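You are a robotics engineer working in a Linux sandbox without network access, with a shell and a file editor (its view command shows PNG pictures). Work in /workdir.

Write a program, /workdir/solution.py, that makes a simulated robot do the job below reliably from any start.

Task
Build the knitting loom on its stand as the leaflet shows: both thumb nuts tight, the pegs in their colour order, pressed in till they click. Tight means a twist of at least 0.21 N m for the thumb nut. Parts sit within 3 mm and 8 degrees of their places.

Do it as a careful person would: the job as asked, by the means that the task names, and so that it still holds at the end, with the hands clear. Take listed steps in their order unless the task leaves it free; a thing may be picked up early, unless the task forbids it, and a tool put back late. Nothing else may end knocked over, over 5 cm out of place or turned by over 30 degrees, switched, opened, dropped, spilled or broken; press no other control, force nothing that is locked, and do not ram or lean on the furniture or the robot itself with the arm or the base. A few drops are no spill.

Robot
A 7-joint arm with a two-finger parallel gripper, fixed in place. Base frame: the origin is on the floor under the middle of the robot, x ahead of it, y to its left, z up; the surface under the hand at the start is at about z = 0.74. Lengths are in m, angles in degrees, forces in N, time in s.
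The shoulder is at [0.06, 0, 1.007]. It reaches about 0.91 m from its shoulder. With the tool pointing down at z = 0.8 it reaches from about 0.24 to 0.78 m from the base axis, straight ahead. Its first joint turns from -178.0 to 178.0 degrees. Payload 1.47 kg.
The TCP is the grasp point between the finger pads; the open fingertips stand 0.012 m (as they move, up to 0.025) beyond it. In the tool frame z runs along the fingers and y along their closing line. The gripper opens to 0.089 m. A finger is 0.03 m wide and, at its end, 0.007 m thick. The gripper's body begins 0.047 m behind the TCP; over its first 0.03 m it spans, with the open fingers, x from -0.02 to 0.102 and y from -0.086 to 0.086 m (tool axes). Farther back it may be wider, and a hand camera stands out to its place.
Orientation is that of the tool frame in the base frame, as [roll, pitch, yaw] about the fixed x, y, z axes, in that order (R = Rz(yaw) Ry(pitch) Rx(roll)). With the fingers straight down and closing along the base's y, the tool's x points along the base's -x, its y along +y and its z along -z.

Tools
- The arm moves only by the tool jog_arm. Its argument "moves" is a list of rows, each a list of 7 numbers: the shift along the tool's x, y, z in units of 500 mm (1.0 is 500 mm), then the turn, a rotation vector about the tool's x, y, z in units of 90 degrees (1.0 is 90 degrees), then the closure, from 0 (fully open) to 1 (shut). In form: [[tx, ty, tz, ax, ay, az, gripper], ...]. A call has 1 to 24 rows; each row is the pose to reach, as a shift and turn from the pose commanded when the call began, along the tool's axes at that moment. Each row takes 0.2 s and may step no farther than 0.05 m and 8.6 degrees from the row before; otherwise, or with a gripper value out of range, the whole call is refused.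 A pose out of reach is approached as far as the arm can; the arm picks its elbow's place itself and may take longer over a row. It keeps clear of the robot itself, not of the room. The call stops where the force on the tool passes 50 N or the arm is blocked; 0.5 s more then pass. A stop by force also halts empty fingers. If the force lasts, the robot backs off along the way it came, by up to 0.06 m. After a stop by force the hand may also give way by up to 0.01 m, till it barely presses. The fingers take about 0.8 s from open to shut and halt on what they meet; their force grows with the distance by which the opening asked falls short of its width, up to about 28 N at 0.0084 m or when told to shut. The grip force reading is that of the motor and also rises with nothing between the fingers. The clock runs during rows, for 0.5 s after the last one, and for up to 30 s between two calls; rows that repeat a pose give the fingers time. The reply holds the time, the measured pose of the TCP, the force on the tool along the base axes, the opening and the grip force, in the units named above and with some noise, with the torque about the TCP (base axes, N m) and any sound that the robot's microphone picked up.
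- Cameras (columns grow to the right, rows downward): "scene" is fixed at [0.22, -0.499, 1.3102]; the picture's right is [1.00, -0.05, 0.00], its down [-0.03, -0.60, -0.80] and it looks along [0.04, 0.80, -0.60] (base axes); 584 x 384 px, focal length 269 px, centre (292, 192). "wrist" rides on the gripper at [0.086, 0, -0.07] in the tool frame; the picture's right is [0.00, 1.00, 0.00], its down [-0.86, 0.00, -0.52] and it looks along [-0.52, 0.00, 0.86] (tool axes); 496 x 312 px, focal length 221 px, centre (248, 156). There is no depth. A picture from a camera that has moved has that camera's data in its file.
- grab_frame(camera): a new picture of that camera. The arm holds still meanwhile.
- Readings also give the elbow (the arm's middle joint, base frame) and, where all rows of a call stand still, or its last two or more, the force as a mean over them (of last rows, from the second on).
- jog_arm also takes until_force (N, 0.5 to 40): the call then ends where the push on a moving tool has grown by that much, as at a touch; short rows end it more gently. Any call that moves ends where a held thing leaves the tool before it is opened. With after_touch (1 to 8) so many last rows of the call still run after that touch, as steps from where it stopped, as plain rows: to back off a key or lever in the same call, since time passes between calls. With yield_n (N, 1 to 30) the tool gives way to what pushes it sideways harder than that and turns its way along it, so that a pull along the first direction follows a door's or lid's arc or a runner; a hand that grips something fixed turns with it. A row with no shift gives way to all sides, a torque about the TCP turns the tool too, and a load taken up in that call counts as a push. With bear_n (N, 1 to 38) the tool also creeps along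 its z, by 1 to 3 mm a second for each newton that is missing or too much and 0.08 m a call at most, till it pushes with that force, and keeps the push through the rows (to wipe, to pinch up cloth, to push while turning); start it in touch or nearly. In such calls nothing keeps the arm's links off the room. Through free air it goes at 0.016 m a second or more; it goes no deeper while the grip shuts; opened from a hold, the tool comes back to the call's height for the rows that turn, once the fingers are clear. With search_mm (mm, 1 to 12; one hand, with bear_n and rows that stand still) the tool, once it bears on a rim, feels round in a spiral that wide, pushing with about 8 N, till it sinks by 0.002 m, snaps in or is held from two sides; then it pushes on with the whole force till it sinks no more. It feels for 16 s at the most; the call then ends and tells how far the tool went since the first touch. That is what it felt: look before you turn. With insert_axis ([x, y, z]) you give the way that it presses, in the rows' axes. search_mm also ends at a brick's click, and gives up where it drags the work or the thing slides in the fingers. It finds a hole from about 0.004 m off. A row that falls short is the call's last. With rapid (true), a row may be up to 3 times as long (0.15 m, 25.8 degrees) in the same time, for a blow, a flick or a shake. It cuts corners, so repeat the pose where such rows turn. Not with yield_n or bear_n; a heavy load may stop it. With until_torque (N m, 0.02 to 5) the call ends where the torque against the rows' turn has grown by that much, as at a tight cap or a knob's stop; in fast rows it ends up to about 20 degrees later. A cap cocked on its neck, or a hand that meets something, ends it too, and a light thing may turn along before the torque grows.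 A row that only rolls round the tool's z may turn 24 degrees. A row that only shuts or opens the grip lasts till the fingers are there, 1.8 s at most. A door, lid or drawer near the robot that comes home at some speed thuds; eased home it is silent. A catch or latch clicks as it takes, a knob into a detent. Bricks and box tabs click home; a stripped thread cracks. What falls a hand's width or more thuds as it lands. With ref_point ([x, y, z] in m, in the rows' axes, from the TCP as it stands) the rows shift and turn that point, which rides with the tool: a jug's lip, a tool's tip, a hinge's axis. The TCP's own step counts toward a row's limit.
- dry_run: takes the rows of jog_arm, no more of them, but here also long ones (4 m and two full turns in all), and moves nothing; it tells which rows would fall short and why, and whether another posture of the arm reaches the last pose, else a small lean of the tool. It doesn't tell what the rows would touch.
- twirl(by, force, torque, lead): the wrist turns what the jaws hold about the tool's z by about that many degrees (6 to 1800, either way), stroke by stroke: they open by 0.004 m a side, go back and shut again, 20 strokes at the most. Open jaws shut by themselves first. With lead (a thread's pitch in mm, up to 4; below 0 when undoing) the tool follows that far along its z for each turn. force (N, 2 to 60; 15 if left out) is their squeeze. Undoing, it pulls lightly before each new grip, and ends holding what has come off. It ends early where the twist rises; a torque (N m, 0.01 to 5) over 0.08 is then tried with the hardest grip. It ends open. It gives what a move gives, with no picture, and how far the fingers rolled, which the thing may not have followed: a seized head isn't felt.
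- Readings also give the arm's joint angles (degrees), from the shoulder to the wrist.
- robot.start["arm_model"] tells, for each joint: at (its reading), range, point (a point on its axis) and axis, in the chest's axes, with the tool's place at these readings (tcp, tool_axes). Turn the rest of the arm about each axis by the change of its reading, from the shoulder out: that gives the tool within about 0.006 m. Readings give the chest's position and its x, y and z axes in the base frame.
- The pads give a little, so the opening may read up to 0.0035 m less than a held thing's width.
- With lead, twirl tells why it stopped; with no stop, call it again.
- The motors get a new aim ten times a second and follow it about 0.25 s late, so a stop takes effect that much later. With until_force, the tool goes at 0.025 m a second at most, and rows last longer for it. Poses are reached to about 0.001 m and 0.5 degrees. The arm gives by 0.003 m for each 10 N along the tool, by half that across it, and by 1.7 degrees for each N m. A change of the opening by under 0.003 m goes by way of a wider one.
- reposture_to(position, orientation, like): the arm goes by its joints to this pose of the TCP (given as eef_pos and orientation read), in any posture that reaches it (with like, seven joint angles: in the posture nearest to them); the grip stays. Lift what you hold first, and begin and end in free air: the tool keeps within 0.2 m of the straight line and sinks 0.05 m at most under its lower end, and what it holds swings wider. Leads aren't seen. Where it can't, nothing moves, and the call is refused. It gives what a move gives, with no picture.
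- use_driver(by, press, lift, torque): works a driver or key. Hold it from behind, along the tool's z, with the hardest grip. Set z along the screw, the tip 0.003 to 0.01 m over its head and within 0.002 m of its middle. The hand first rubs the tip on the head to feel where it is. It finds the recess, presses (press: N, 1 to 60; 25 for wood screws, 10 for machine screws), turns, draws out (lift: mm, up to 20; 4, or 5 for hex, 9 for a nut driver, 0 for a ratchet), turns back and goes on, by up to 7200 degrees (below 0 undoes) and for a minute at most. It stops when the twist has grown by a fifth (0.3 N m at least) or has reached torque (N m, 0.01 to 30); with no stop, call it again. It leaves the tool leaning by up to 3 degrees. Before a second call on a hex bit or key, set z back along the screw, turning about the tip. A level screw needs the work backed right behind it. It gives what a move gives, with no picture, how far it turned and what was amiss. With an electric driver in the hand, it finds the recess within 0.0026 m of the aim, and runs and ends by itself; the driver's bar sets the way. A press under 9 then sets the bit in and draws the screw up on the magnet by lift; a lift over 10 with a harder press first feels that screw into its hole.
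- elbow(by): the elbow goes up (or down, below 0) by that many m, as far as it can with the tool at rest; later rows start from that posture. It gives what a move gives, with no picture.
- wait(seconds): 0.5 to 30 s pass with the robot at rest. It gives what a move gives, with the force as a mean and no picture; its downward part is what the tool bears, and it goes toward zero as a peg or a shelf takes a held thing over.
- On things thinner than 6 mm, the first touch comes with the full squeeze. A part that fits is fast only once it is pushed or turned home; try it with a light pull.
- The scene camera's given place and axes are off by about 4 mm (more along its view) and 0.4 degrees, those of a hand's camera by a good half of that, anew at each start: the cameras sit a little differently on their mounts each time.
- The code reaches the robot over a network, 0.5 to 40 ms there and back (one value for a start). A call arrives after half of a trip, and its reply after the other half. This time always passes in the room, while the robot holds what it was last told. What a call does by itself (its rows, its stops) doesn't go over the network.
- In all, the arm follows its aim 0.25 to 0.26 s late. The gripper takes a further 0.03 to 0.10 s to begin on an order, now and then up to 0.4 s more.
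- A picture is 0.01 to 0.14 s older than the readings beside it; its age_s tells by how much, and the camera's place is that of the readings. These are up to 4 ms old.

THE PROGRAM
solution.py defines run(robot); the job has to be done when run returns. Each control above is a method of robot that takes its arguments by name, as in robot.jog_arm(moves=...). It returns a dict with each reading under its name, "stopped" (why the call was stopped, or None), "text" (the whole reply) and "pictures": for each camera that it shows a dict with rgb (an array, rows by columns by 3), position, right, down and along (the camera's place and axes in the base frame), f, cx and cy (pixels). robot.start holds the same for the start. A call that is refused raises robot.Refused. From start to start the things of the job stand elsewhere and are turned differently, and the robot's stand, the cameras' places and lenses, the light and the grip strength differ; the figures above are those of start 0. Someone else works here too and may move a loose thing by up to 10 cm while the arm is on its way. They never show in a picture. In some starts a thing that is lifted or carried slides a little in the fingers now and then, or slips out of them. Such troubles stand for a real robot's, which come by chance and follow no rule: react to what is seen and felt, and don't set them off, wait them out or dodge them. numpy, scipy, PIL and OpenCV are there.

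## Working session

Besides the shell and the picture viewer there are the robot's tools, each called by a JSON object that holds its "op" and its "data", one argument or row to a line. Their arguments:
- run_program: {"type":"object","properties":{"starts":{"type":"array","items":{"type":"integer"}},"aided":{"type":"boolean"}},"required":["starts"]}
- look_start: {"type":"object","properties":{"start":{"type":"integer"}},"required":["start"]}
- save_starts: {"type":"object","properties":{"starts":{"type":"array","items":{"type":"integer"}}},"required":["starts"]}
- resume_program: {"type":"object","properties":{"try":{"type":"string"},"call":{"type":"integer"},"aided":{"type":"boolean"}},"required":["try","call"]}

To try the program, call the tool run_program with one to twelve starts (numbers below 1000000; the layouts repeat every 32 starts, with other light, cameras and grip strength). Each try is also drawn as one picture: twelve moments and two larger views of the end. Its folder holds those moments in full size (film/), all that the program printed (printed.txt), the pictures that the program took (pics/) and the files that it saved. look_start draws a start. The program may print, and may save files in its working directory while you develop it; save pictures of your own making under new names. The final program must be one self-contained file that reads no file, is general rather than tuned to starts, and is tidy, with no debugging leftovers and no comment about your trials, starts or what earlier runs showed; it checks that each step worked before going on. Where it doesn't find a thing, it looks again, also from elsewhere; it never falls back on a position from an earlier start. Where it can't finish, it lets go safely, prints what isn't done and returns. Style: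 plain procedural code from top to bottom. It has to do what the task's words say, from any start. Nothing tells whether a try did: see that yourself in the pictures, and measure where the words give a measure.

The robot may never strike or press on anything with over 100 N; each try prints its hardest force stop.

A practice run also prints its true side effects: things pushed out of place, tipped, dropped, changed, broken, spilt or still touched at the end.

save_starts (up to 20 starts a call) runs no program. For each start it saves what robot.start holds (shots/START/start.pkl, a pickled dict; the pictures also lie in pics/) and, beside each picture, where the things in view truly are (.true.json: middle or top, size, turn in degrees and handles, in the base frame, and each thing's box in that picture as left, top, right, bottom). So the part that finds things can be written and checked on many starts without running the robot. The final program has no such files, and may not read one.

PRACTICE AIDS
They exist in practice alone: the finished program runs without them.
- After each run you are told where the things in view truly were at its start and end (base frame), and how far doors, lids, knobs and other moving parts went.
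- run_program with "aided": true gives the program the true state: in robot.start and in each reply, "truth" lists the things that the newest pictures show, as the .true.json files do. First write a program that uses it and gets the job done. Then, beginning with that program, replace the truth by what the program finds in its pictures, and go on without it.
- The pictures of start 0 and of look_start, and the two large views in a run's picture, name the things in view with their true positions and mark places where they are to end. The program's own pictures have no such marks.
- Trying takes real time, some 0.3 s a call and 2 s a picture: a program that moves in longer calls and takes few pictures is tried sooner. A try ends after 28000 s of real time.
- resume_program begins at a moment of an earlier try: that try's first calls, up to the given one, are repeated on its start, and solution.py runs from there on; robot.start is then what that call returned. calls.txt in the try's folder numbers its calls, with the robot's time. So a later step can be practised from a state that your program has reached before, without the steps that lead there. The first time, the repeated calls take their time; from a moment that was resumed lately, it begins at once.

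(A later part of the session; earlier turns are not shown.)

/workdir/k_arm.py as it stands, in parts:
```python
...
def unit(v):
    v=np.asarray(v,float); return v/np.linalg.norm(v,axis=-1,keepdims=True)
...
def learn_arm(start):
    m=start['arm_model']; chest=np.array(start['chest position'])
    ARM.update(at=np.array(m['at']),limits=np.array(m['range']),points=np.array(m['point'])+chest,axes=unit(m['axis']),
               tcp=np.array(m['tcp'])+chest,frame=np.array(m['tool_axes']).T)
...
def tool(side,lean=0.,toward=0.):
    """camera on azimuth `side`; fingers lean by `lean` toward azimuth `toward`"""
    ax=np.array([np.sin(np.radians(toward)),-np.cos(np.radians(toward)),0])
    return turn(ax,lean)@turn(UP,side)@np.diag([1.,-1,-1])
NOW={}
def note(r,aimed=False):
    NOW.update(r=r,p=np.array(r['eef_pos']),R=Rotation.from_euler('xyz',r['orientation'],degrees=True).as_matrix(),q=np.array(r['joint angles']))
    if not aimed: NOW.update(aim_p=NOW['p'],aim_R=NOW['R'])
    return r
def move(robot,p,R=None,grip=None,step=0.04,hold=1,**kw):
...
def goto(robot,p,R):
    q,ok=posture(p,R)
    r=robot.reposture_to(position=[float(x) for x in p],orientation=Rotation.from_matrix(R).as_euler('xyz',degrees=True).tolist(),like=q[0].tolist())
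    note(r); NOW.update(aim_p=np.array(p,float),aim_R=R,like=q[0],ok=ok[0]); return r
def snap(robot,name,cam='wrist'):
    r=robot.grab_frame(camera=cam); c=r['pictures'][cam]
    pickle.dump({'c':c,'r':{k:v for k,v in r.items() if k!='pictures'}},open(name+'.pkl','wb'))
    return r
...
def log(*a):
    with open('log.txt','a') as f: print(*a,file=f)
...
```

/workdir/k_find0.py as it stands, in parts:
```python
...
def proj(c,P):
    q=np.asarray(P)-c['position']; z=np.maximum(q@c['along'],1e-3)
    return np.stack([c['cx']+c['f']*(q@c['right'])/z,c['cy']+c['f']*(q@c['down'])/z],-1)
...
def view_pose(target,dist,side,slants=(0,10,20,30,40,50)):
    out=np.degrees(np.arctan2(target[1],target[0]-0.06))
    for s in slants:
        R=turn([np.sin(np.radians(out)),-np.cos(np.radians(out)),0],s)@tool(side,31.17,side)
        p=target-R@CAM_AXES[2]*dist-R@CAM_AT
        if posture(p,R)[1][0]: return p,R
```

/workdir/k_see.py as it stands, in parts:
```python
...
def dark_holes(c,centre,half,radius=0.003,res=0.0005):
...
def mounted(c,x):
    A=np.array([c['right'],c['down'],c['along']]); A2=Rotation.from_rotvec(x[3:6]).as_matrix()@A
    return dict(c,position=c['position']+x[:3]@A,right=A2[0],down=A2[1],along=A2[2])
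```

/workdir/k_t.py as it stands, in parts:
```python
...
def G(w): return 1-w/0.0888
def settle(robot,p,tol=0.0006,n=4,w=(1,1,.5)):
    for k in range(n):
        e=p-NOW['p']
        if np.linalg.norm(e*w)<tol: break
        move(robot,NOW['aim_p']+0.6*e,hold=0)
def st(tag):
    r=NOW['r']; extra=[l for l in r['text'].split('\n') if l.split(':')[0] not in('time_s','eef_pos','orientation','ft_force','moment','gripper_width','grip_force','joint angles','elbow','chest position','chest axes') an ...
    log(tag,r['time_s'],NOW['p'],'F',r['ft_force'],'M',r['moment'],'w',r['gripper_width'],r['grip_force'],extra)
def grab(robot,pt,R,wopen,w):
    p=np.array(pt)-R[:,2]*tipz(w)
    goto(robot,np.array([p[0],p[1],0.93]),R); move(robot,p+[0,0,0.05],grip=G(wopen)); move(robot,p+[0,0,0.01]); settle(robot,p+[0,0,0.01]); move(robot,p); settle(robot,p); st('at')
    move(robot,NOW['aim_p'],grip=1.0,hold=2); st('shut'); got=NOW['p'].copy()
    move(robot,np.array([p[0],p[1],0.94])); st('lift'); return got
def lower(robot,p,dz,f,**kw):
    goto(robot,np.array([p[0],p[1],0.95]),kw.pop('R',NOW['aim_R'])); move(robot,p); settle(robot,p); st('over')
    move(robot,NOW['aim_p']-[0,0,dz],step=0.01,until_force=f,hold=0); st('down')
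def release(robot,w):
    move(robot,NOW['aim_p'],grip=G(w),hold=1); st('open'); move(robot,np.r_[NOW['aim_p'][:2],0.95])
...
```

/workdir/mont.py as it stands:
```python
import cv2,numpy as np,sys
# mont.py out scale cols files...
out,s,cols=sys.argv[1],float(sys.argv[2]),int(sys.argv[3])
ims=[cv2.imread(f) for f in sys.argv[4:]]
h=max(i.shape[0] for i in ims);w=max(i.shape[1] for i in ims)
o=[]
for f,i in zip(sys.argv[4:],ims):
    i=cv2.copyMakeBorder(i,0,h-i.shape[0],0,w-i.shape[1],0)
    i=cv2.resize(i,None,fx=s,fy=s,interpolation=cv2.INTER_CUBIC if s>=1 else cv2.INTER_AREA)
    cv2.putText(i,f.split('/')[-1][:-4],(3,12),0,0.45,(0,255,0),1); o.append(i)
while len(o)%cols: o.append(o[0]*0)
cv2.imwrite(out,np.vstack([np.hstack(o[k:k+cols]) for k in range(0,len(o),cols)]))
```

{"op": "run_program", "data": {
  "starts": [0]
}}

```text
start 0: the program ran to its end; ended at 70 s after 52 calls; force stops 0; side effects: none; picture: runs/008_start0/film.png
truly, at the start (base frame, m): loom ring middle [0.272, 0.433, 0.756], turned -85.0 degrees; wooden sleeve middle [0.336, 0.201, 0.767], turned 173.0 degrees; wooden sleeve middle [0.587, -0.051, 0.767], turned 71.0 degrees; thumb nut middle [0.387, 0.13, 0.747], turned -67.0 degrees; thumb nut middle [0.426, 0.1, 0.747], turned -153.0 degrees; pink loom peg middle [0.841, 0.2, 0.763], turned -122.0 degrees; teal loom peg middle [0.682, -0.079, 0.763], turned 102.0 degrees; yellow loom peg middle [0.625, -0.006, 0.755], turned 58.0 degrees; pink loom peg middle [0.512, 0.018, 0.763], turned 52.0 degrees; teal loom peg middle [0.755, 0.056, 0.755], turned 123.0 degrees; yellow loom peg middle [0.7, 0.205, 0.755], turned -30.0 degrees; pink loom peg middle [0.454, 0.147, 0.755], turned 139.0 degrees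; teal loom peg middle [0.877, 0.113, 0.763], turned -17.0 degrees; yellow loom peg middle [0.477, 0.041, 0.763], turned 146.0 degrees; pink loom peg middle [0.566, 0.107, 0.755], turned -100.0 degrees; teal loom peg middle [0.719, 0.261, 0.763], turned -42.0 degrees
truly, at the end (base frame, m): loom ring middle [0.558, 0.282, 0.829], turned -45.0 degrees; wooden sleeve middle [0.483, 0.356, 0.794], turned 170.0 degrees; wooden sleeve middle [0.632, 0.208, 0.794], turned 71.0 degrees; thumb nut middle [0.387, 0.13, 0.747], turned -67.0 degrees; thumb nut middle [0.426, 0.1, 0.747], turned -153.0 degrees; pink loom peg middle [0.841, 0.2, 0.763], turned -122.0 degrees; teal loom peg middle [0.682, -0.079, 0.763], turned 102.0 degrees; yellow loom peg middle [0.625, -0.006, 0.755], turned 58.0 degrees; pink loom peg middle [0.512, 0.018, 0.763], turned 52.0 degrees; teal loom peg middle [0.755, 0.056, 0.755], turned 123.0 degrees; pink loom peg middle [0.454, 0.148, 0.755], turned 139.0 degrees; teal loom peg middle [0.877, 0.113, 0.763], turned -17.0 degrees; yellow loom peg middle [0.477, 0.041, 0.763], turned 146.0 degrees; pink loom peg middle [0.566, 0.107, 0.755], turned -100.0 degrees; teal loom peg middle [0.719, 0.261, 0.763], turned -42.0 degrees; yellow loom peg middle [0.559, 0.038, 0.755], turned 0.0 degrees
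```

```bash
cd /workdir; D=$(ls -d runs/*|tail -1); cat $D/log.txt | sed 's/, /,/g'; python3 mont.py v/a.png 1 4 $(ls $D/pics/*.png | tail -n +3)
```

```text
at 9.0 [0.3355 0.2008 0.7929] F [-0.4,-1.8,0.2] M [-0.03,0.02,-0.01] w 0.0397 0.0 []
shut 10.5 [0.3355 0.2008 0.793 ] F [0.2,-0.1,-0.2] M [0.0,0.02,-0.03] w 0.0199 27.6 ['mean force: [-0.07,-0.12,0.4]']
lift 12.0 [0.3368 0.2016 0.9408] F [-0.6,-0.8,0.1] M [0.02,0.0,-0.02] w 0.0199 27.9 []
over 15.6 [0.4825 0.3559 0.9112] F [0.6,0.3,-0.5] M [0.0,-0.01,0.0] w 0.0199 27.8 []
down 20.2 [0.4824 0.3562 0.8197] F [0.9,-1.0,0.3] M [0.01,0.02,-0.02] w 0.0199 28.2 ["stopped in row 10: the force on the tool changed by as much as was asked; the commanded pose now lies on the row's line,as far along as the tool got"]
open 21.5 [0.4817 0.3568 0.8197] F [0.1,0.3,-0.7] M [0.04,0.0,-0.01] w 0.04 0.0 ['mean force: [0.24,-0.08,0.29]']
at 33.9 [ 0.5873 -0.0512  0.7926] F [-0.2,-0.1,-1.5] M [0.01,0.0,-0.01] w 0.04 0.0 []
shut 35.4 [ 0.5873 -0.0512  0.7925] F [-0.1,-0.8,-0.1] M [0.0,-0.02,0.02] w 0.0205 28.3 ['mean force: [-0.04,-0.28,-0.07]']
lift 36.9 [ 0.5877 -0.0508  0.9396] F [-0.8,-0.2,-0.1] M [0.02,0.01,-0.04] w 0.0205 27.8 []
over 41.4 [0.6318 0.2071 0.9104] F [-0.4,0.0,-0.6] M [0.02,0.02,0.02] w 0.0205 28.2 []
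down 45.8 [0.6325 0.2075 0.8194] F [-4.1,-1.3,7.1] M [-0.05,0.09,-0.02] w 0.0205 28.2 []
open 47.4 [0.6324 0.2075 0.8194] F [-1.1,-1.2,-1.0] M [0.02,-0.05,0.0] w 0.0408 0.1 ['mean force: [-0.14,-0.13,0.16]']
at 57.6 [0.2175 0.4284 0.7756] F [0.6,0.6,0.2] M [-0.02,0.01,0.03] w 0.0506 0.1 []
shut 59.1 [0.2175 0.4284 0.7756] F [-0.2,0.4,0.1] M [0.06,-0.04,0.02] w 0.0306 27.2 ['mean force: [-0.31,0.04,-0.22]']
lift 60.8 [0.2176 0.4275 0.9396] F [0.5,-0.6,-1.7] M [-0.02,0.06,0.01] w 0.0306 27.9 []
over 64.4 [0.5187 0.2431 0.8851] F [0.2,-0.4,-1.7] M [-0.04,0.04,-0.01] w 0.0306 28.2 []
down 66.5 [0.5195 0.2433 0.848 ] F [-2.1,-1.5,4.6] M [0.14,0.03,0.02] w 0.0306 27.9 []
open 68.1 [0.5195 0.2433 0.848 ] F [-0.2,0.3,0.0] M [0.0,-0.06,-0.03] w 0.0449 0.1 ['mean force: [0.17,0.18,0.06]']
```

View /workdir/v/a.png

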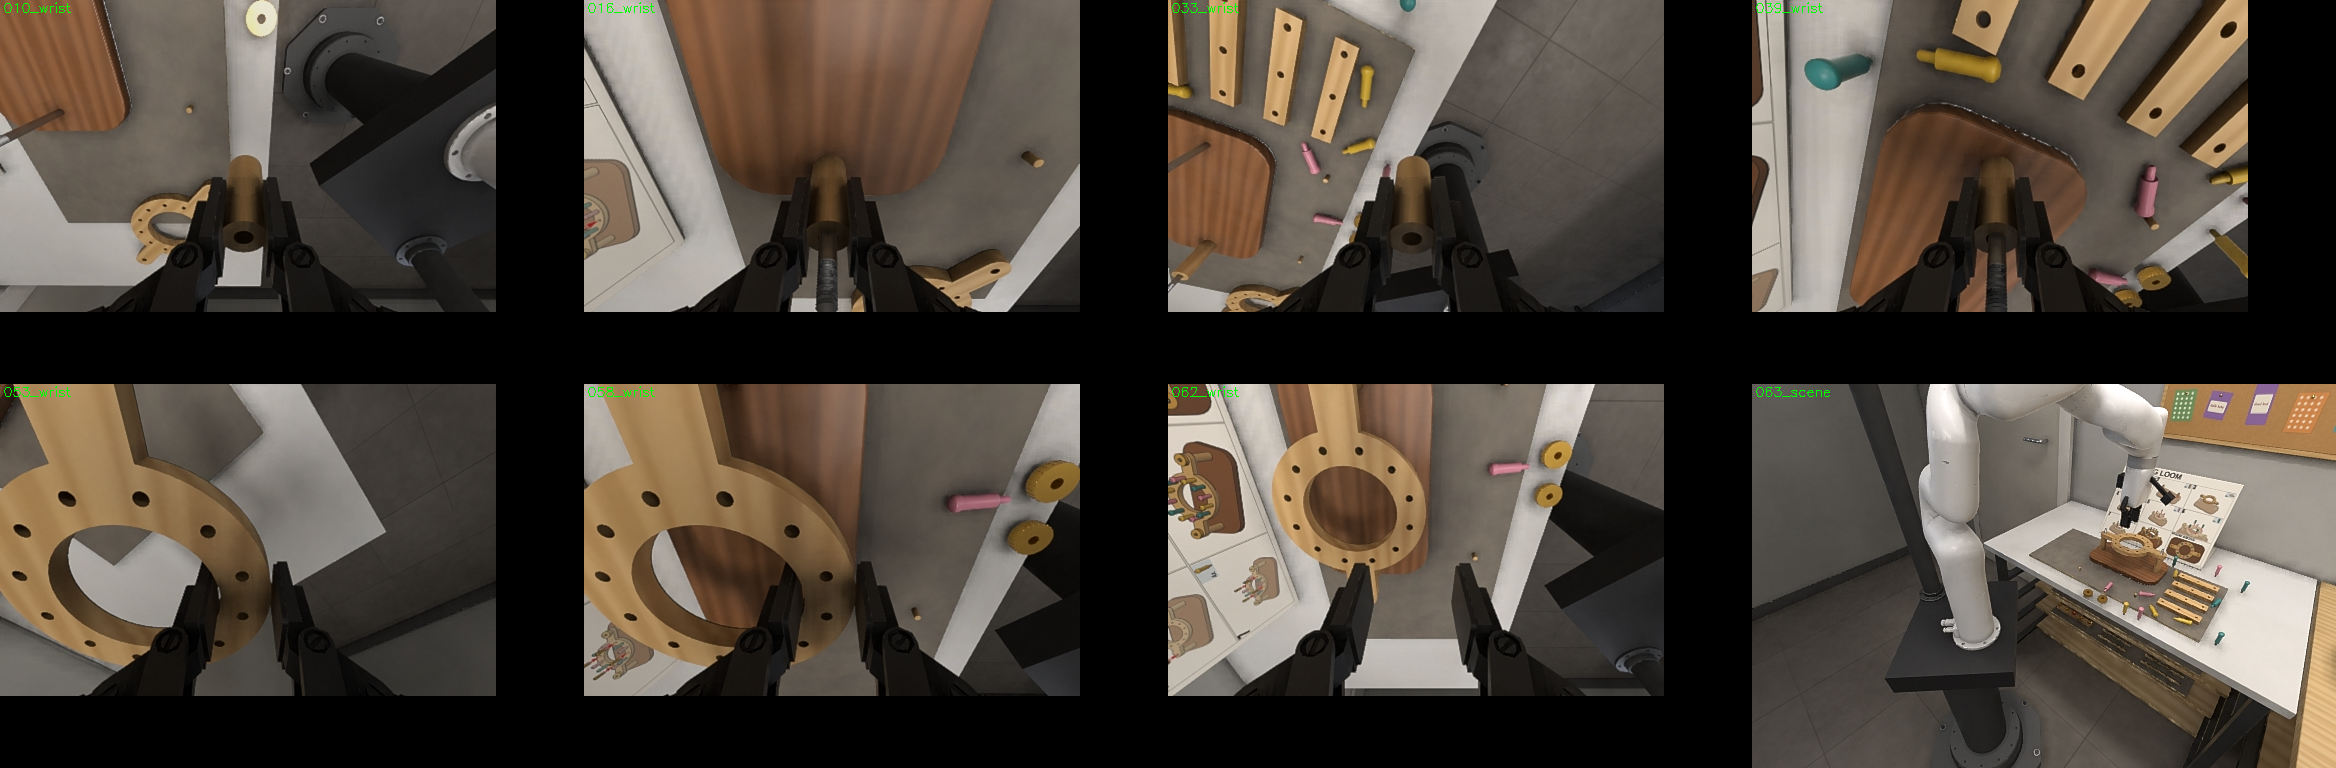

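```bash
cd /workdir
cat k_arm.py k_t.py - > solution.py <<'E'
def run(robot):
    learn_arm(pickle.load(open('/workdir/shots/0/start.pkl','rb')) if 'arm_model' not in robot.start else robot.start); note(robot.wait(seconds=0.5)); NOW['grip']=0.5
    O2=np.array([0.5577,0.2818,0])
    for k,(c,s) in enumerate([([0.387,0.13,0.74],-1),([0.426,0.1,0.74],1)]):
        c=np.array(c); R=tool(-45)
        got=grab(robot,c+[0,0,0.003],R,0.045,0.028); snap(robot,f's{k}')
        lower(robot,O2+s*0.105*U+[0,0,0.858]+got-c,0.025,4,R=tool(30)); snap(robot,f's{k}b')
        for j in range(4):
            r=note(robot.twirl(by=1800,lead=1.25,torque=0.3,force=20)); st('twirl'); log(r['joint angles'], [k for k in r][13:])
            if j==0: snap(robot,f's{k}c')
            if r['stopped'] or 'twist' in r['text']: break
        snap(robot,f's{k}d')
        release(robot,0.045)
    snap(robot,'rc')
E
```

```text
(no output)
```

{"op": "resume_program", "data": {
  "try": "runs/008_start0",
  "call": 52
}}

```text
start 0: the program ran to its end; ended at 302 s after 48 calls; force stops 1, the hardest at 50 N; side effects: none; picture: runs/009_start0/film.png
truly, at the start (base frame, m): loom ring middle [0.272, 0.433, 0.756], turned -85.0 degrees; wooden sleeve middle [0.336, 0.201, 0.767], turned 173.0 degrees; wooden sleeve middle [0.587, -0.051, 0.767], turned 71.0 degrees; thumb nut middle [0.387, 0.13, 0.747], turned -67.0 degrees; thumb nut middle [0.426, 0.1, 0.747], turned -153.0 degrees; pink loom peg middle [0.841, 0.2, 0.763], turned -122.0 degrees; teal loom peg middle [0.682, -0.079, 0.763], turned 102.0 degrees; yellow loom peg middle [0.625, -0.006, 0.755], turned 58.0 degrees; pink loom peg middle [0.512, 0.018, 0.763], turned 52.0 degrees; teal loom peg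 middle [0.755, 0.056, 0.755], turned 123.0 degrees; yellow loom peg middle [0.7, 0.205, 0.755], turned -30.0 degrees; pink loom peg middle [0.454, 0.147, 0.755], turned 139.0 degrees; teal loom peg middle [0.877, 0.113, 0.763], turned -17.0 degrees; yellow loom peg middle [0.477, 0.041, 0.763], turned 146.0 degrees; pink loom peg middle [0.566, 0.107, 0.755], turned -100.0 degrees; teal loom peg middle [0.719, 0.261, 0.763], turned -42.0 degrees
truly, at the end (base frame, m): loom ring middle [0.557, 0.281, 0.829], turned -45.0 degrees; wooden sleeve middle [0.482, 0.355, 0.794], turned 172.0 degrees; wooden sleeve middle [0.632, 0.207, 0.794], turned 71.0 degrees; thumb nut middle [0.482, 0.354, 0.843], turned 164.0 degrees; thumb nut middle [0.671, 0.175, 0.756], turned 58.0 degrees; pink loom peg middle [0.841, 0.2, 0.763], turned -122.0 degrees; teal loom peg middle [0.682, -0.079, 0.763], turned 102.0 degrees; yellow loom peg middle [0.625, -0.006, 0.755], turned 58.0 degrees; pink loom peg middle [0.512, 0.018, 0.763], turned 52.0 degrees; teal loom peg middle [0.755, 0.056, 0.755], turned 123.0 degrees; yellow loom peg middle [0.695, 0.226, 0.755], turned 154.0 degrees; pink loom peg middle [0.455, 0.148, 0.755], turned 140.0 degrees; teal loom peg middle [0.877, 0.113, 0.763], turned -17.0 degrees; yellow loom peg middle [0.477, 0.041, 0.763], turned 146.0 degrees; pink loom peg middle [0.566, 0.107, 0.755], turned -100.0 degrees; teal loom peg middle [0.719, 0.261, 0.763], turned -42.0 degrees
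```

```bash
cd /workdir; D=$(ls -d runs/*|tail -1); cat $D/log.txt | sed 's/, /,/g'; python3 mont.py v/a.png 0.8 5 $(ls $D/pics/*wrist.png | tail -n 9)
```

```text
at 75.2 [0.3872 0.1303 0.767 ] F [0.2,-0.2,-0.5] M [0.0,-0.02,0.02] w 0.0448 0.0 []
shut 76.7 [0.3871 0.1303 0.767 ] F [-0.6,0.0,1.2] M [0.01,0.02,0.0] w 0.0254 27.9 ['mean force: [0.05,-0.19,-0.2]']
lift 78.4 [0.3877 0.1313 0.9405] F [-0.9,0.3,1.0] M [-0.01,0.03,0.0] w 0.0254 28.0 []
over 83.0 [0.4834 0.3562 0.8848] F [0.6,-0.5,-0.7] M [0.0,-0.02,0.01] w 0.0254 28.0 []
down 84.0 [0.4844 0.3562 0.8811] F [-0.3,-0.3,0.1] M [0.01,0.03,0.03] w 0.0254 27.9 ["stopped in row 2: the force on the tool changed by as much as was asked; the commanded pose now lies on the row's line,as far along as the tool got"]
twirl 150.9 [0.4832 0.3559 0.8756] F [-0.3,-0.2,0.0] M [-0.03,-0.01,0.0] w 0.0387 0.0 ['mean force: [-0.1,0.13,-0.07]','fingers rolled: 1080.0','strokes: 7']
[78.2,28.2,-44.4,103.9,23.6,57.7,175.1] ['chest axes','fingers rolled','strokes','pictures']
twirl 210.9 [0.4831 0.3547 0.8731] F [-0.2,-0.3,0.1] M [0.0,-0.01,0.01] w 0.0387 0.0 ['mean force: [0.04,-0.14,0.09]','fingers rolled: 900.0','strokes: 6']
[77.9,28.1,-44.2,104.4,24.3,57.2,175.1] ['chest axes','fingers rolled','strokes','pictures']
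twirl 256.6 [0.4845 0.354  0.8782] F [0.2,0.0,1.2] M [0.0,-0.02,0.01] w 0.0 21.7 ['mean force: [1.66,-0.09,4.16]','stops so far: 1,the hardest at 50 N','stopped: the force on the tool passed its limit at 50 N (the readings are from after the stop); the commanded pose is now the measured one','fingers rolled: 363.0','strokes: 4']
[49.5,21.2,-11.2,104.8,6.1,54.5,27.7] ['chest axes','stops so far','fingers rolled','strokes','pictures']
open 258.2 [0.4852 0.3548 0.878 ] F [-1.0,-0.8,0.9] M [-0.02,-0.01,0.0] w 0.0449 0.0 ['mean force: [-0.21,-0.1,0.36]','stops so far: 1,the hardest at 50 N']
at 270.4 [0.4261 0.0998 0.7682] F [1.0,-0.2,1.2] M [0.0,-0.02,-0.06] w 0.0449 0.0 ['stops so far: 1,the hardest at 50 N']
shut 271.9 [0.4262 0.1001 0.7684] F [-0.6,0.7,0.0] M [-0.06,-0.03,0.03] w 0.0256 28.5 ['mean force: [0.24,-0.04,0.15]','stops so far: 1,the hardest at 50 N']
lift 273.7 [0.4279 0.1005 0.9397] F [-0.5,0.4,-0.5] M [-0.04,-0.02,0.01] w 0.0256 28.2 ['stops so far: 1,the hardest at 50 N']
over 278.6 [0.6325 0.208  0.8869] F [0.0,0.2,-1.2] M [-0.01,0.02,-0.02] w 0.0256 27.5 ['stops so far: 1,the hardest at 50 N']
down 279.7 [0.6331 0.2081 0.8823] F [-1.1,-0.4,0.4] M [0.0,0.0,0.0] w 0.0256 28.1 ['stops so far: 1,the hardest at 50 N',"stopped in row 2: the force on the tool changed by as much as was asked; the commanded pose now lies on the row's line,as far along as the tool got"]
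twirl 299.7 [0.6335 0.208  0.8788] F [-0.5,0.2,0.5] M [0.01,0.01,-0.02] w 0.0 22.7 ['mean force: [0.14,0.11,-0.02]','stops so far: 1,the hardest at 50 N','fingers rolled: 180.0','strokes: 2','stopped: the grip shut on nothing']
[17.6,31.8,3.0,87.9,-2.0,60.4,-8.7] ['chest axes','stops so far','fingers rolled','strokes','pictures']
open 301.1 [0.6335 0.208  0.8788] F [0.0,1.0,-0.5] M [-0.01,0.06,-0.01] w 0.0448 0.1 ['mean force: [-0.06,0.0,0.06]','stops so far: 1,the hardest at 50 N']
```

View /workdir/v/a.png

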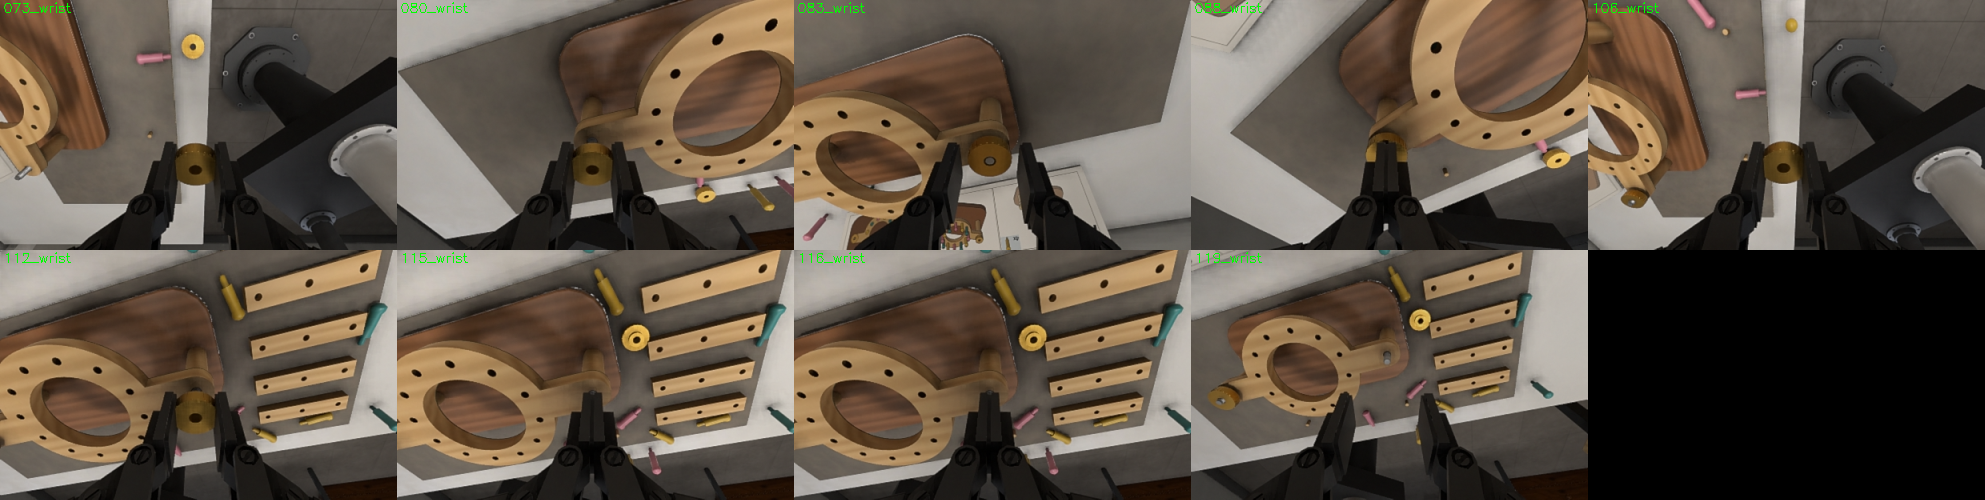

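```bash
cd /workdir; cat > t5.py <<'E'
exec(open('t3.py').read().split("if __name__")[0])
def crop(c,P,half=0.03,n=330):
    P=np.array(P); z=unit(P-c['position']); x=unit(np.cross(c['down'],z)); y=np.cross(z,x); g=np.linspace(-half,half,n)
    uv=np.clip(proj(c,P+g[None,:,None]*x+g[:,None,None]*y),-9,999).astype(np.float32)
    im=cv2.remap(c['rgb'],uv[...,0],uv[...,1],cv2.INTER_CUBIC)[...,::-1].copy()
    for k in range(7): cv2.line(im,(k*n//6,0),(k*n//6,8),(0,255,0)); cv2.line(im,(0,k*n//6),(8,k*n//6),(0,255,0))
    return im
if __name__=='__main__':
  L=lambda f:pickle.load(open(f,'rb'))['c']
  a=[crop(L('runs/009_start0/s1c.pkl'),[0.671,0.175,0.756]),crop(L('runs/009_start0/s0.pkl'),[0.3877,0.1313,0.92]),crop(L('runs/009_start0/s0c.pkl'),[0.483,0.355,0.85]),crop(L('runs/006_start25/a08.pkl'),[0.44,0.229,0.753]),crop(L('runs/006_start25/a09.pkl'),[0.44,0.229,0.753])]
  b=[crop(L('runs/008_start0/s1b.pkl'),[0.7,0.205,0.755]),crop(L('runs/008_start0/s1b.pkl'),[0.719,0.261,0.763]),crop(L('runs/008_start0/rb.pkl'),[0.454,0.147,0.755]),crop(L('runs/008_start0/rb.pkl'),[0.387,0.13,0.747]),crop(L('runs/006_start25/a06.pkl'),[0.415,-0.025,0.749])]
  cv2.imwrite('v/a.png',np.vstack([np.hstack(a),np.hstack(b)]))
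E
python3 t5.py
cat k_arm.py k_t.py - > solution.py <<'E'
def roll(robot,deg,step=20,dz=0,**kw):
    n=int(np.ceil(abs(deg)/step)); rows=[[0,0,dz*k/n/0.5,0,0,deg*k/n/90,NOW['grip']] for k in range(1,n+1)]
    return note(robot.jog_arm(moves=rows,**kw))
def run(robot):
    learn_arm(pickle.load(open('/workdir/shots/0/start.pkl','rb')) if 'arm_model' not in robot.start else robot.start); note(robot.wait(seconds=0.5)); NOW['grip']=0.5
    O2=np.array([0.5577,0.2818,0])
    for k,(c,s) in enumerate([([0.426,0.1,0.74],1)]):
        c=np.array(c); R=tool(-45)
        got=grab(robot,c+[0,0,0.003],R,0.045,0.028)
        lower(robot,O2+s*0.105*U+[0,0,0.858]+got-c,0.025,3,R=tool(170))
        for j in range(9):
            for i in range(2 if j else 4):
                r=roll(robot,150 if j else 75,bear_n=4,until_torque=0.12); st('roll'); 
                if r['stopped']: break
            log(NOW['q'])
            if r['stopped']: break
            move(robot,NOW['aim_p'],grip=G(0.038),hold=0)
            roll(robot,-300,24); move(robot,NOW['aim_p'],grip=1,hold=0); st('re')
        for j in range(14):
            r=roll(robot,4); r=note(robot.wait(seconds=0.5),True); st('tight'); log(NOW['q'][6])
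        release(robot,0.045)
    snap(robot,'rc')
E
```

```text
(no output)
```

View /workdir/v/a.png

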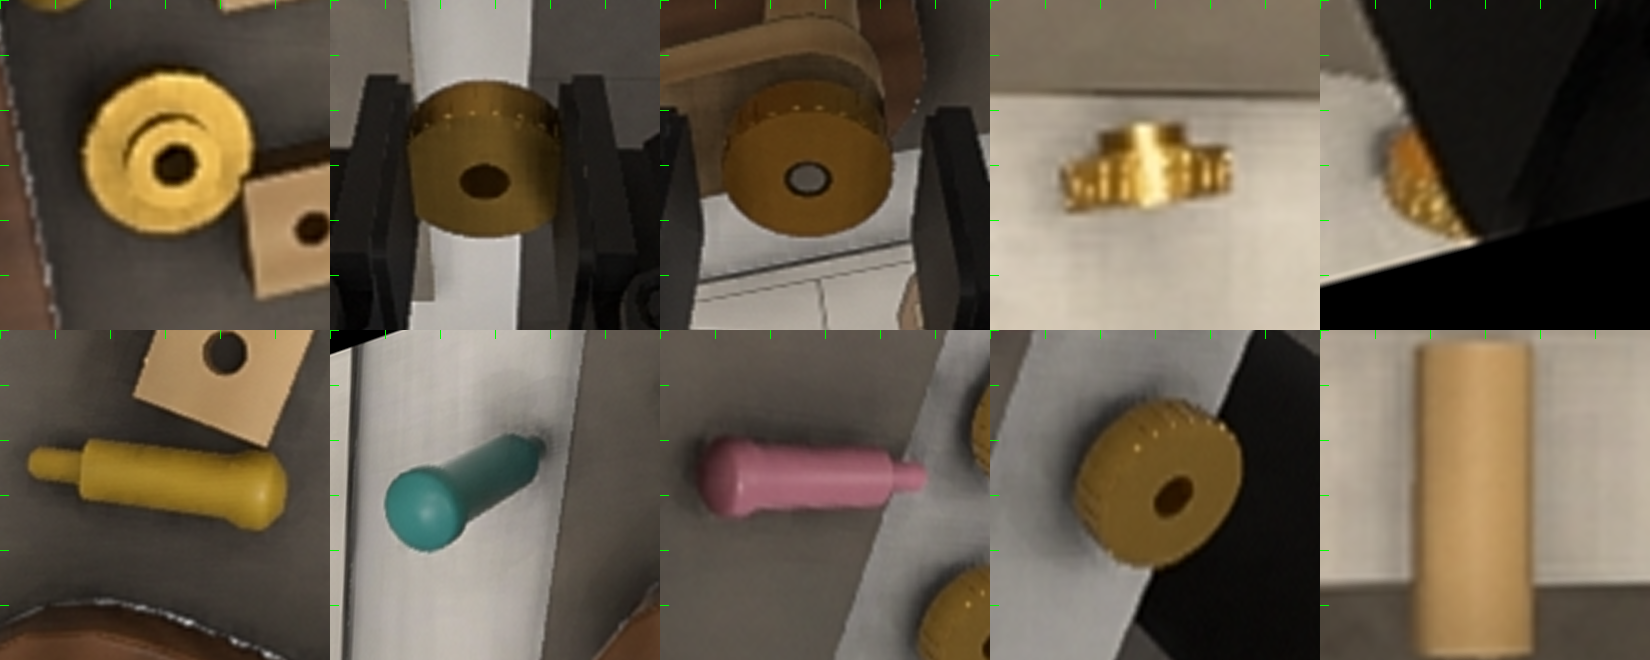

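{"op": "resume_program", "data": {
  "try": "runs/008_start0",
  "call": 52
}}

```text
start 0: the program ran to its end; ended at 157 s after 68 calls; force stops 0; side effects: none; picture: runs/010_start0/film.png
truly, at the start (base frame, m): loom ring middle [0.272, 0.433, 0.756], turned -85.0 degrees; wooden sleeve middle [0.336, 0.201, 0.767], turned 173.0 degrees; wooden sleeve middle [0.587, -0.051, 0.767], turned 71.0 degrees; thumb nut middle [0.387, 0.13, 0.747], turned -67.0 degrees; thumb nut middle [0.426, 0.1, 0.747], turned -153.0 degrees; pink loom peg middle [0.841, 0.2, 0.763], turned -122.0 degrees; teal loom peg middle [0.682, -0.079, 0.763], turned 102.0 degrees; yellow loom peg middle [0.625, -0.006, 0.755], turned 58.0 degrees; pink loom peg middle [0.512, 0.018, 0.763], turned 52.0 degrees; teal loom peg middle [0.755, 0.056, 0.755], turned 123.0 degrees; yellow loom peg middle [0.7, 0.205, 0.755], turned -30.0 degrees; pink loom peg middle [0.454, 0.147, 0.755], turned 139.0 degrees; teal loom peg middle [0.877, 0.113, 0.763], turned -17.0 degrees; yellow loom peg middle [0.477, 0.041, 0.763], turned 146.0 degrees; pink loom peg middle [0.566, 0.107, 0.755], turned -100.0 degrees; teal loom peg middle [0.719, 0.261, 0.763], turned -42.0 degrees
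truly, at the end (base frame, m): loom ring middle [0.557, 0.283, 0.829], turned -45.0 degrees; wooden sleeve middle [0.482, 0.357, 0.794], turned 172.0 degrees; wooden sleeve middle [0.632, 0.209, 0.794], turned 71.0 degrees; thumb nut middle [0.387, 0.13, 0.747], turned -67.0 degrees; thumb nut middle [0.632, 0.209, 0.846], turned 126.0 degrees; pink loom peg middle [0.841, 0.2, 0.763], turned -122.0 degrees; teal loom peg middle [0.682, -0.079, 0.763], turned 102.0 degrees; yellow loom peg middle [0.625, -0.006, 0.755], turned 58.0 degrees; pink loom peg middle [0.512, 0.018, 0.763], turned 52.0 degrees; teal loom peg middle [0.755, 0.056, 0.755], turned 123.0 degrees; yellow loom peg middle [0.7, 0.206, 0.755], turned -30.0 degrees; pink loom peg middle [0.455, 0.148, 0.755], turned 140.0 degrees; teal loom peg middle [0.877, 0.113, 0.763], turned -17.0 degrees; yellow loom peg middle [0.477, 0.041, 0.763], turned 146.0 degrees; pink loom peg middle [0.566, 0.107, 0.755], turned -100.0 degrees; teal loom peg middle [0.719, 0.261, 0.763], turned -42.0 degrees
```

```bash
cd /workdir; D=$(ls -d runs/*|tail -1); cat $D/log.txt | sed 's/, /,/g' | cut -c1-260
```

```text
at 77.3 [0.4257 0.0999 0.7672] F [0.0,-0.1,0.5] M [-0.03,-0.02,0.0] w 0.0448 0.1 []
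shut 78.8 [0.4256 0.0999 0.7672] F [-0.7,-0.1,0.0] M [-0.03,0.0,-0.01] w 0.0256 27.9 ['mean force: [-0.01,-0.15,0.06]']
lift 80.5 [0.425  0.0994 0.9395] F [0.3,-0.4,-0.5] M [-0.01,0.0,-0.01] w 0.0256 27.8 []
over 87.3 [0.6319 0.2078 0.8852] F [-0.1,-0.2,-0.4] M [0.02,0.03,0.0] w 0.0256 27.3 []
down 88.8 [0.6316 0.2074 0.8705] F [0.1,-0.4,0.1] M [0.0,0.03,-0.01] w 0.0256 28.8 ["stopped in row 3: the force on the tool changed by as much as was asked; the commanded pose now lies on the row's line,as far along as the tool got"]
roll 90.1 [0.6312 0.207  0.8702] F [-2.4,-2.0,4.1] M [-0.04,0.0,0.02] w 0.0256 27.9 []
roll 91.5 [0.6306 0.2073 0.8702] F [-1.0,-2.0,2.9] M [-0.01,0.01,0.01] w 0.0256 28.3 []
roll 92.8 [0.6309 0.208  0.8697] F [-0.2,-0.6,1.9] M [0.01,0.04,0.01] w 0.0256 27.4 []
roll 94.1 [0.6315 0.208  0.8696] F [0.3,-0.8,1.5] M [-0.02,-0.01,0.02] w 0.0256 27.4 []
[ 52.7  40.1 -43.5  88.1  29.4  63.9 132.9]
re 99.3 [0.6319 0.2075 0.8691] F [1.1,-1.4,0.6] M [-0.02,-0.02,0.01] w 0.0272 27.9 ['mean force: [0.1,-1.13,0.51]']
roll 101.5 [0.6309 0.2076 0.8682] F [-3.2,-1.5,4.6] M [-0.02,0.01,0.02] w 0.0272 27.4 []
roll 103.6 [0.6318 0.208  0.8678] F [0.4,-1.8,4.1] M [-0.02,0.06,0.04] w 0.0272 27.5 []
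[ 49.1  37.9 -38.   88.8  25.4  61.9 134.8]
re 108.8 [0.6315 0.2082 0.8671] F [0.9,0.9,1.5] M [0.0,0.01,-0.01] w 0.0269 27.8 ['mean force: [0.32,0.24,0.89]']
roll 111.0 [0.6314 0.2079 0.8662] F [-0.5,0.3,2.8] M [-0.02,0.08,0.05] w 0.0269 27.6 []
roll 113.1 [0.6313 0.2078 0.8657] F [-1.0,0.0,3.6] M [-0.04,0.04,0.0] w 0.0269 28.1 []
[ 46.5  36.9 -34.4  89.2  22.8  60.9 136.6]
re 118.3 [0.6311 0.2083 0.8641] F [1.0,0.4,-0.2] M [0.01,-0.04,-0.01] w 0.0256 28.2 ['mean force: [-0.02,-0.14,0.21]']
roll 120.5 [0.632  0.208  0.8636] F [-1.8,-0.2,5.7] M [-0.04,0.06,0.01] w 0.0256 27.7 []
roll 122.6 [0.6315 0.2077 0.8631] F [-1.3,-0.5,3.1] M [-0.01,0.06,0.06] w 0.0256 28.2 []
[ 43.9  36.1 -30.7  89.3  20.3  60.1 138.1]
re 127.8 [0.6322 0.2088 0.8611] F [0.6,1.1,0.6] M [0.0,-0.01,0.02] w 0.0273 27.7 ['mean force: [0.19,0.29,0.81]']
roll 129.9 [0.632  0.2086 0.8608] F [-0.3,1.1,1.1] M [0.07,-0.05,-0.08] w 0.0273 27.6 ['stopped in row 7: the torque grew by the amount asked; the commanded pose is now the measured one']
[ 17.1  32.6   3.6  89.9  -2.1  57.6 -35.2]
tight 131.7 [0.6319 0.2086 0.8608] F [0.5,0.4,-0.3] M [0.01,0.0,0.07] w 0.0273 27.6 ['mean force: [0.35,0.48,0.2]']
-31.8
tight 133.4 [0.6319 0.2086 0.8608] F [0.4,0.3,-0.7] M [0.02,0.03,0.02] w 0.0273 27.8 ['mean force: [-0.07,0.16,0.02]']
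-28.1
tight 135.2 [0.632  0.2086 0.8608] F [-2.8,0.0,0.4] M [-0.04,-0.02,0.04] w 0.0273 27.7 ['mean force: [-2.55,-0.93,0.87]']
-24.4
tight 137.0 [0.632  0.2086 0.8608] F [-2.4,0.4,1.3] M [0.0,0.0,0.0] w 0.0273 27.5 ['mean force: [-2.84,-0.03,0.61]']
-20.6
tight 138.7 [0.632  0.2086 0.8608] F [0.4,0.1,0.3] M [0.03,0.02,0.03] w 0.0273 27.7 ['mean force: [-0.19,0.22,0.14]']
-16.8
tight 140.5 [0.632  0.2087 0.8607] F [0.3,0.0,-0.1] M [-0.01,0.0,0.03] w 0.0273 27.9 ['mean force: [-0.12,0.06,-0.01]']
-13.1
tight 142.3 [0.632  0.2087 0.8607] F [0.0,-0.2,0.6] M [-0.01,-0.01,0.0] w 0.0273 28.0 ['mean force: [-0.34,0.31,-0.01]']
-9.3
tight 144.0 [0.632  0.2087 0.8607] F [-0.1,-0.1,-1.2] M [-0.04,0.0,0.06] w 0.0273 27.8 ['mean force: [0.12,0.05,0.11]']
-5.6
tight 145.8 [0.632  0.2087 0.8607] F [0.0,-1.1,0.2] M [0.03,0.01,0.0] w 0.0273 28.1 ['mean force: [0.16,-0.41,0.05]']
-1.8
tight 147.6 [0.632  0.2087 0.8607] F [0.3,0.2,-0.4] M [-0.02,0.01,0.05] w 0.0273 28.1 ['mean force: [-0.31,0.21,-0.06]']
1.8
tight 149.3 [0.632  0.2087 0.8607] F [-0.2,0.0,-0.3] M [-0.06,0.03,0.06] w 0.0273 27.7 ['mean force: [-0.05,-0.03,-0.15]']
5.4
tight 151.1 [0.6319 0.2087 0.8607] F [-0.1,-0.3,1.1] M [-0.01,0.04,0.06] w 0.0273 27.8 ['mean force: [0.0,-0.17,-0.08]']
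9.2
tight 152.8 [0.6319 0.2087 0.8607] F [-0.3,0.2,-0.6] M [0.01,0.0,0.06] w 0.0273 27.7 ['mean force: [0.03,0.33,0.27]']
12.9
tight 154.6 [0.6319 0.2087 0.8607] F [0.9,0.3,0.7] M [-0.01,0.0,0.06] w 0.0273 28.2 ['mean force: [0.02,-0.02,0.01]']
16.6
open 155.9 [0.6319 0.2087 0.8606] F [-0.1,-0.4,1.3] M [0.03,-0.05,0.05] w 0.0449 0.0 ['mean force: [0.01,-0.12,0.06]']
```

```bash
cd /workdir
tail -2 runs/010_start0/calls.txt
cat k_arm.py k_find0.py k_see.py k_t.py - > solution.py <<'E'
def roll(robot,deg,step=20,dz=0,**kw):
    n=int(np.ceil(abs(deg)/step)); rows=[[0,0,dz*k/n/0.5,0,0,deg*k/n/90,NOW['grip']] for k in range(1,n+1)]
    return note(robot.jog_arm(moves=rows,**kw))
X=np.r_[.00169,.00071,.00165,np.radians([.145,-.217,.043])]
def run(robot):
    learn_arm(pickle.load(open('/workdir/shots/0/start.pkl','rb')) if 'arm_model' not in robot.start else robot.start); note(robot.wait(seconds=0.5)); NOW['grip']=0.5
    p=np.array([0.632,0.2087,0.8665]); goto(robot,p+[0,0,0.05],tool(150)); move(robot,p); settle(robot,p)
    for j in range(6):
        move(robot,NOW['aim_p'],grip=1,hold=0)
        r=roll(robot,260,12,dz=0.0009,until_torque=0.2); st('roll')
        if r['stopped']: break
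        move(robot,NOW['aim_p'],grip=G(0.038),hold=0); p[2]-=0.0009
        move(robot,p,tool(0));move(robot,p,tool(150));settle(robot,p)
    for j in range(10):
        r=note(robot.wait(seconds=1),True); st('tight'); log(NOW['q'][6],NOW['r']['orientation'])
        n=3; r=note(robot.jog_arm(moves=[[0,0,0,0,0,4/90,1]]),True)
    release(robot,0.045)
    goto(robot,*view_pose(np.array([0.557,0.283,0.836]),0.19,45))
    c=mounted(snap(robot,'ring')['pictures']['wrist'],X); H=dark_holes(c,np.array([0.557,0.283,0.836]),0.08)[:,:3]; log(H,H.mean(0))
    ang=np.degrees(np.arctan2((H-H.mean(0))@V,(H-H.mean(0))@U))%360; H=H[np.argsort(ang)]
    c=np.array([0.512,0.018,0.74]); got=grab(robot,c+[0,0,0.022],tool(-45),0.03,0.012); snap(robot,'p0')
    lower(robot,H[9]+[0,0,0.004]+got-c,0.02,4,R=tool(-45+15)); snap(robot,'p0b')
    for j in range(8):
        r=move(robot,NOW['aim_p']-[0,0,0.0015],hold=1); st('press')
    release(robot,0.03)
    c=np.array([0.566,0.107,0.755]); snap(robot,'p1')
E
```

```text
119 157.3 s jog_arm
120 157.3 s grab_frame
```

{"op": "resume_program", "data": {
  "try": "runs/010_start0",
  "call": 120
}}

```text
start 0: the program crashed; ended at 256 s after 54 calls; force stops 0; side effects: loom pink peg is still touched; picture: runs/011_start0/film.png
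truly, at the start (base frame, m): loom ring middle [0.272, 0.433, 0.756], turned -85.0 degrees; wooden sleeve middle [0.336, 0.201, 0.767], turned 173.0 degrees; wooden sleeve middle [0.587, -0.051, 0.767], turned 71.0 degrees; thumb nut middle [0.387, 0.13, 0.747], turned -67.0 degrees; thumb nut middle [0.426, 0.1, 0.747], turned -153.0 degrees; pink loom peg middle [0.841, 0.2, 0.763], turned -122.0 degrees; teal loom peg middle [0.682, -0.079, 0.763], turned 102.0 degrees; yellow loom peg middle [0.625, -0.006, 0.755], turned 58.0 degrees; pink loom peg middle [0.512, 0.018, 0.763], turned 52.0 degrees; teal loom peg middle [0.755, 0.056, 0.755], turned 123.0 degrees; yellow loom peg middle [0.7, 0.205, 0.755], turned -30.0 degrees; pink loom peg middle [0.454, 0.147, 0.755], turned 139.0 degrees; teal loom peg middle [0.877, 0.113, 0.763], turned -17.0 degrees; yellow loom peg middle [0.477, 0.041, 0.763], turned 146.0 degrees; pink loom peg middle [0.566, 0.107, 0.755], turned -100.0 degrees; teal loom peg middle [0.719, 0.261, 0.763], turned -42.0 degrees
truly, at the end (base frame, m): loom ring middle [0.555, 0.282, 0.829], turned -46.0 degrees; wooden sleeve middle [0.482, 0.358, 0.794], turned 170.0 degrees; wooden sleeve middle [0.628, 0.206, 0.794], turned 70.0 degrees; thumb nut middle [0.387, 0.13, 0.747], turned -67.0 degrees; thumb nut middle [0.628, 0.206, 0.843], turned -94.0 degrees; pink loom peg middle [0.841, 0.2, 0.763], turned -122.0 degrees; teal loom peg middle [0.682, -0.079, 0.763], turned 102.0 degrees; yellow loom peg middle [0.625, -0.006, 0.755], turned 58.0 degrees; pink loom peg middle [0.513, 0.017, 0.917], turned 52.0 degrees; teal loom peg middle [0.755, 0.056, 0.755], turned 123.0 degrees; yellow loom peg middle [0.7, 0.206, 0.755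], turned -30.0 degrees; pink loom peg middle [0.455, 0.148, 0.755], turned 140.0 degrees; teal loom peg middle [0.877, 0.113, 0.763], turned -17.0 degrees; yellow loom peg middle [0.477, 0.041, 0.763], turned 146.0 degrees; pink loom peg middle [0.566, 0.108, 0.755], turned -100.0 degrees; teal loom peg middle [0.719, 0.261, 0.763], turned -42.0 degrees
Traceback (most recent call last):
  File "solution.py", line 174, in run
    lower(robot,H[9]+[0,0,0.004]+got-c,0.02,4,R=tool(-45+15)); snap(robot,'p0b')
                ~^^^
IndexError: index 9 is out of bounds for axis 0 with size 9
```

```bash
cd /workdir; D=$(ls -d runs/*|tail -1); cat $D/log.txt | sed 's/, /,/g' | cut -c1-230
```

```text
roll 166.9 [0.6319 0.208  0.8651] F [-1.1,-3.2,-0.8] M [0.02,0.03,0.03] w 0.0254 27.9 []
roll 182.2 [0.6319 0.2085 0.8647] F [-0.5,-2.7,0.3] M [-0.04,0.04,0.03] w 0.0266 28.4 []
roll 198.0 [0.6321 0.2086 0.8643] F [-2.3,-1.4,-0.3] M [0.05,-0.04,-0.02] w 0.0273 27.4 []
roll 214.3 [0.6315 0.2088 0.8625] F [-0.1,0.0,-0.2] M [-0.01,0.08,-0.16] w 0.0255 28.4 ['stopped in row 22: the torque grew by the amount asked; the commanded pose is now the measured one']
tight 215.8 [0.6316 0.2089 0.8624] F [-2.4,-1.8,1.1] M [0.14,0.15,-0.04] w 0.0255 27.7 ['mean force: [-1.87,-0.47,0.49]']
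101.3 [-180.0,0.1,-99.3]
tight 218.2 [0.6316 0.2088 0.8624] F [-1.3,-1.2,0.2] M [0.01,0.15,0.14] w 0.0255 27.2 ['mean force: [-0.44,-0.6,0.39]']
104.9 [-180.0,0.2,-103.2]
tight 220.6 [0.6313 0.2086 0.8624] F [1.2,-0.7,-0.5] M [-0.01,0.16,0.16] w 0.0255 27.7 ['mean force: [-0.09,-0.81,0.27]']
108.4 [-180.0,0.1,-106.9]
tight 222.9 [0.6315 0.2088 0.8624] F [1.4,-3.0,0.6] M [0.13,0.15,0.15] w 0.0255 28.3 ['mean force: [-1.1,-2.1,0.09]']
112.2 [180.0,0.0,-111.0]
tight 225.1 [0.6315 0.2089 0.8624] F [2.5,-0.1,-0.4] M [0.12,-0.06,0.11] w 0.0261 28.0 ['mean force: [-0.16,-0.6,0.31]']
115.8 [180.0,0.0,-114.8]
tight 227.4 [0.6317 0.209  0.8623] F [1.0,0.3,0.8] M [0.02,-0.02,0.19] w 0.0261 28.0 ['mean force: [0.44,-0.04,0.24]']
119.5 [180.0,0.0,-118.8]
tight 230.4 [0.6317 0.2087 0.8622] F [-1.0,-0.2,0.3] M [-0.2,-0.14,0.22] w 0.0268 28.0 ['mean force: [-0.04,-0.43,0.13]']
123.4 [180.0,0.0,-123.0]
tight 232.7 [0.6317 0.2088 0.8622] F [1.2,-0.2,0.2] M [-0.11,-0.15,0.19] w 0.0274 27.7 ['mean force: [0.3,0.1,0.13]']
126.8 [-180.0,0.0,-126.6]
tight 235.0 [0.6317 0.2088 0.8622] F [-0.3,-2.8,1.5] M [0.0,0.11,0.24] w 0.0274 27.7 ['mean force: [0.23,-2.48,-0.12]']
130.9 [179.9,-0.1,-130.9]
tight 238.0 [0.6315 0.209  0.8626] F [-1.0,-0.3,-3.5] M [-0.1,-0.18,0.06] w 0.0276 27.9 ['mean force: [-0.43,-0.56,-2.16]']
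134.5 [179.9,-0.1,-134.8]
open 240.6 [0.6315 0.2089 0.8622] F [-0.4,-0.6,0.3] M [0.0,0.01,0.02] w 0.0457 0.0 ['mean force: [-0.01,-0.01,-0.76]']
[[0.52756721 0.23382926 0.83599998]
 [0.60305929 0.25204405 0.83599998]
 [0.50794389 0.25436766 0.83599997]
 [0.61108053 0.27937347 0.83600003]
 [0.60430099 0.30702587 0.83599998]
 [0.50910082 0.30921105 0.836     ]
 [0.58468431 0.32757899 0.83600004]
 [0.52980928 0.32894445 0.83599998]
 [0.5574252  0.33559275 0.836     ]] [0.55944128 0.29199639 0.836     ]
at 253.2 [0.5125 0.018  0.7872] F [-0.6,-0.1,0.5] M [-0.01,-0.02,-0.04] w 0.0293 0.0 []
shut 254.7 [0.5124 0.018  0.7872] F [0.6,-0.4,-1.1] M [-0.03,0.0,-0.04] w 0.0137 28.1 ['mean force: [0.23,0.08,0.17]']
lift 256.3 [0.513  0.0164 0.9408] F [0.3,-1.1,0.3] M [0.01,0.04,0.02] w 0.0137 28.0 []
```

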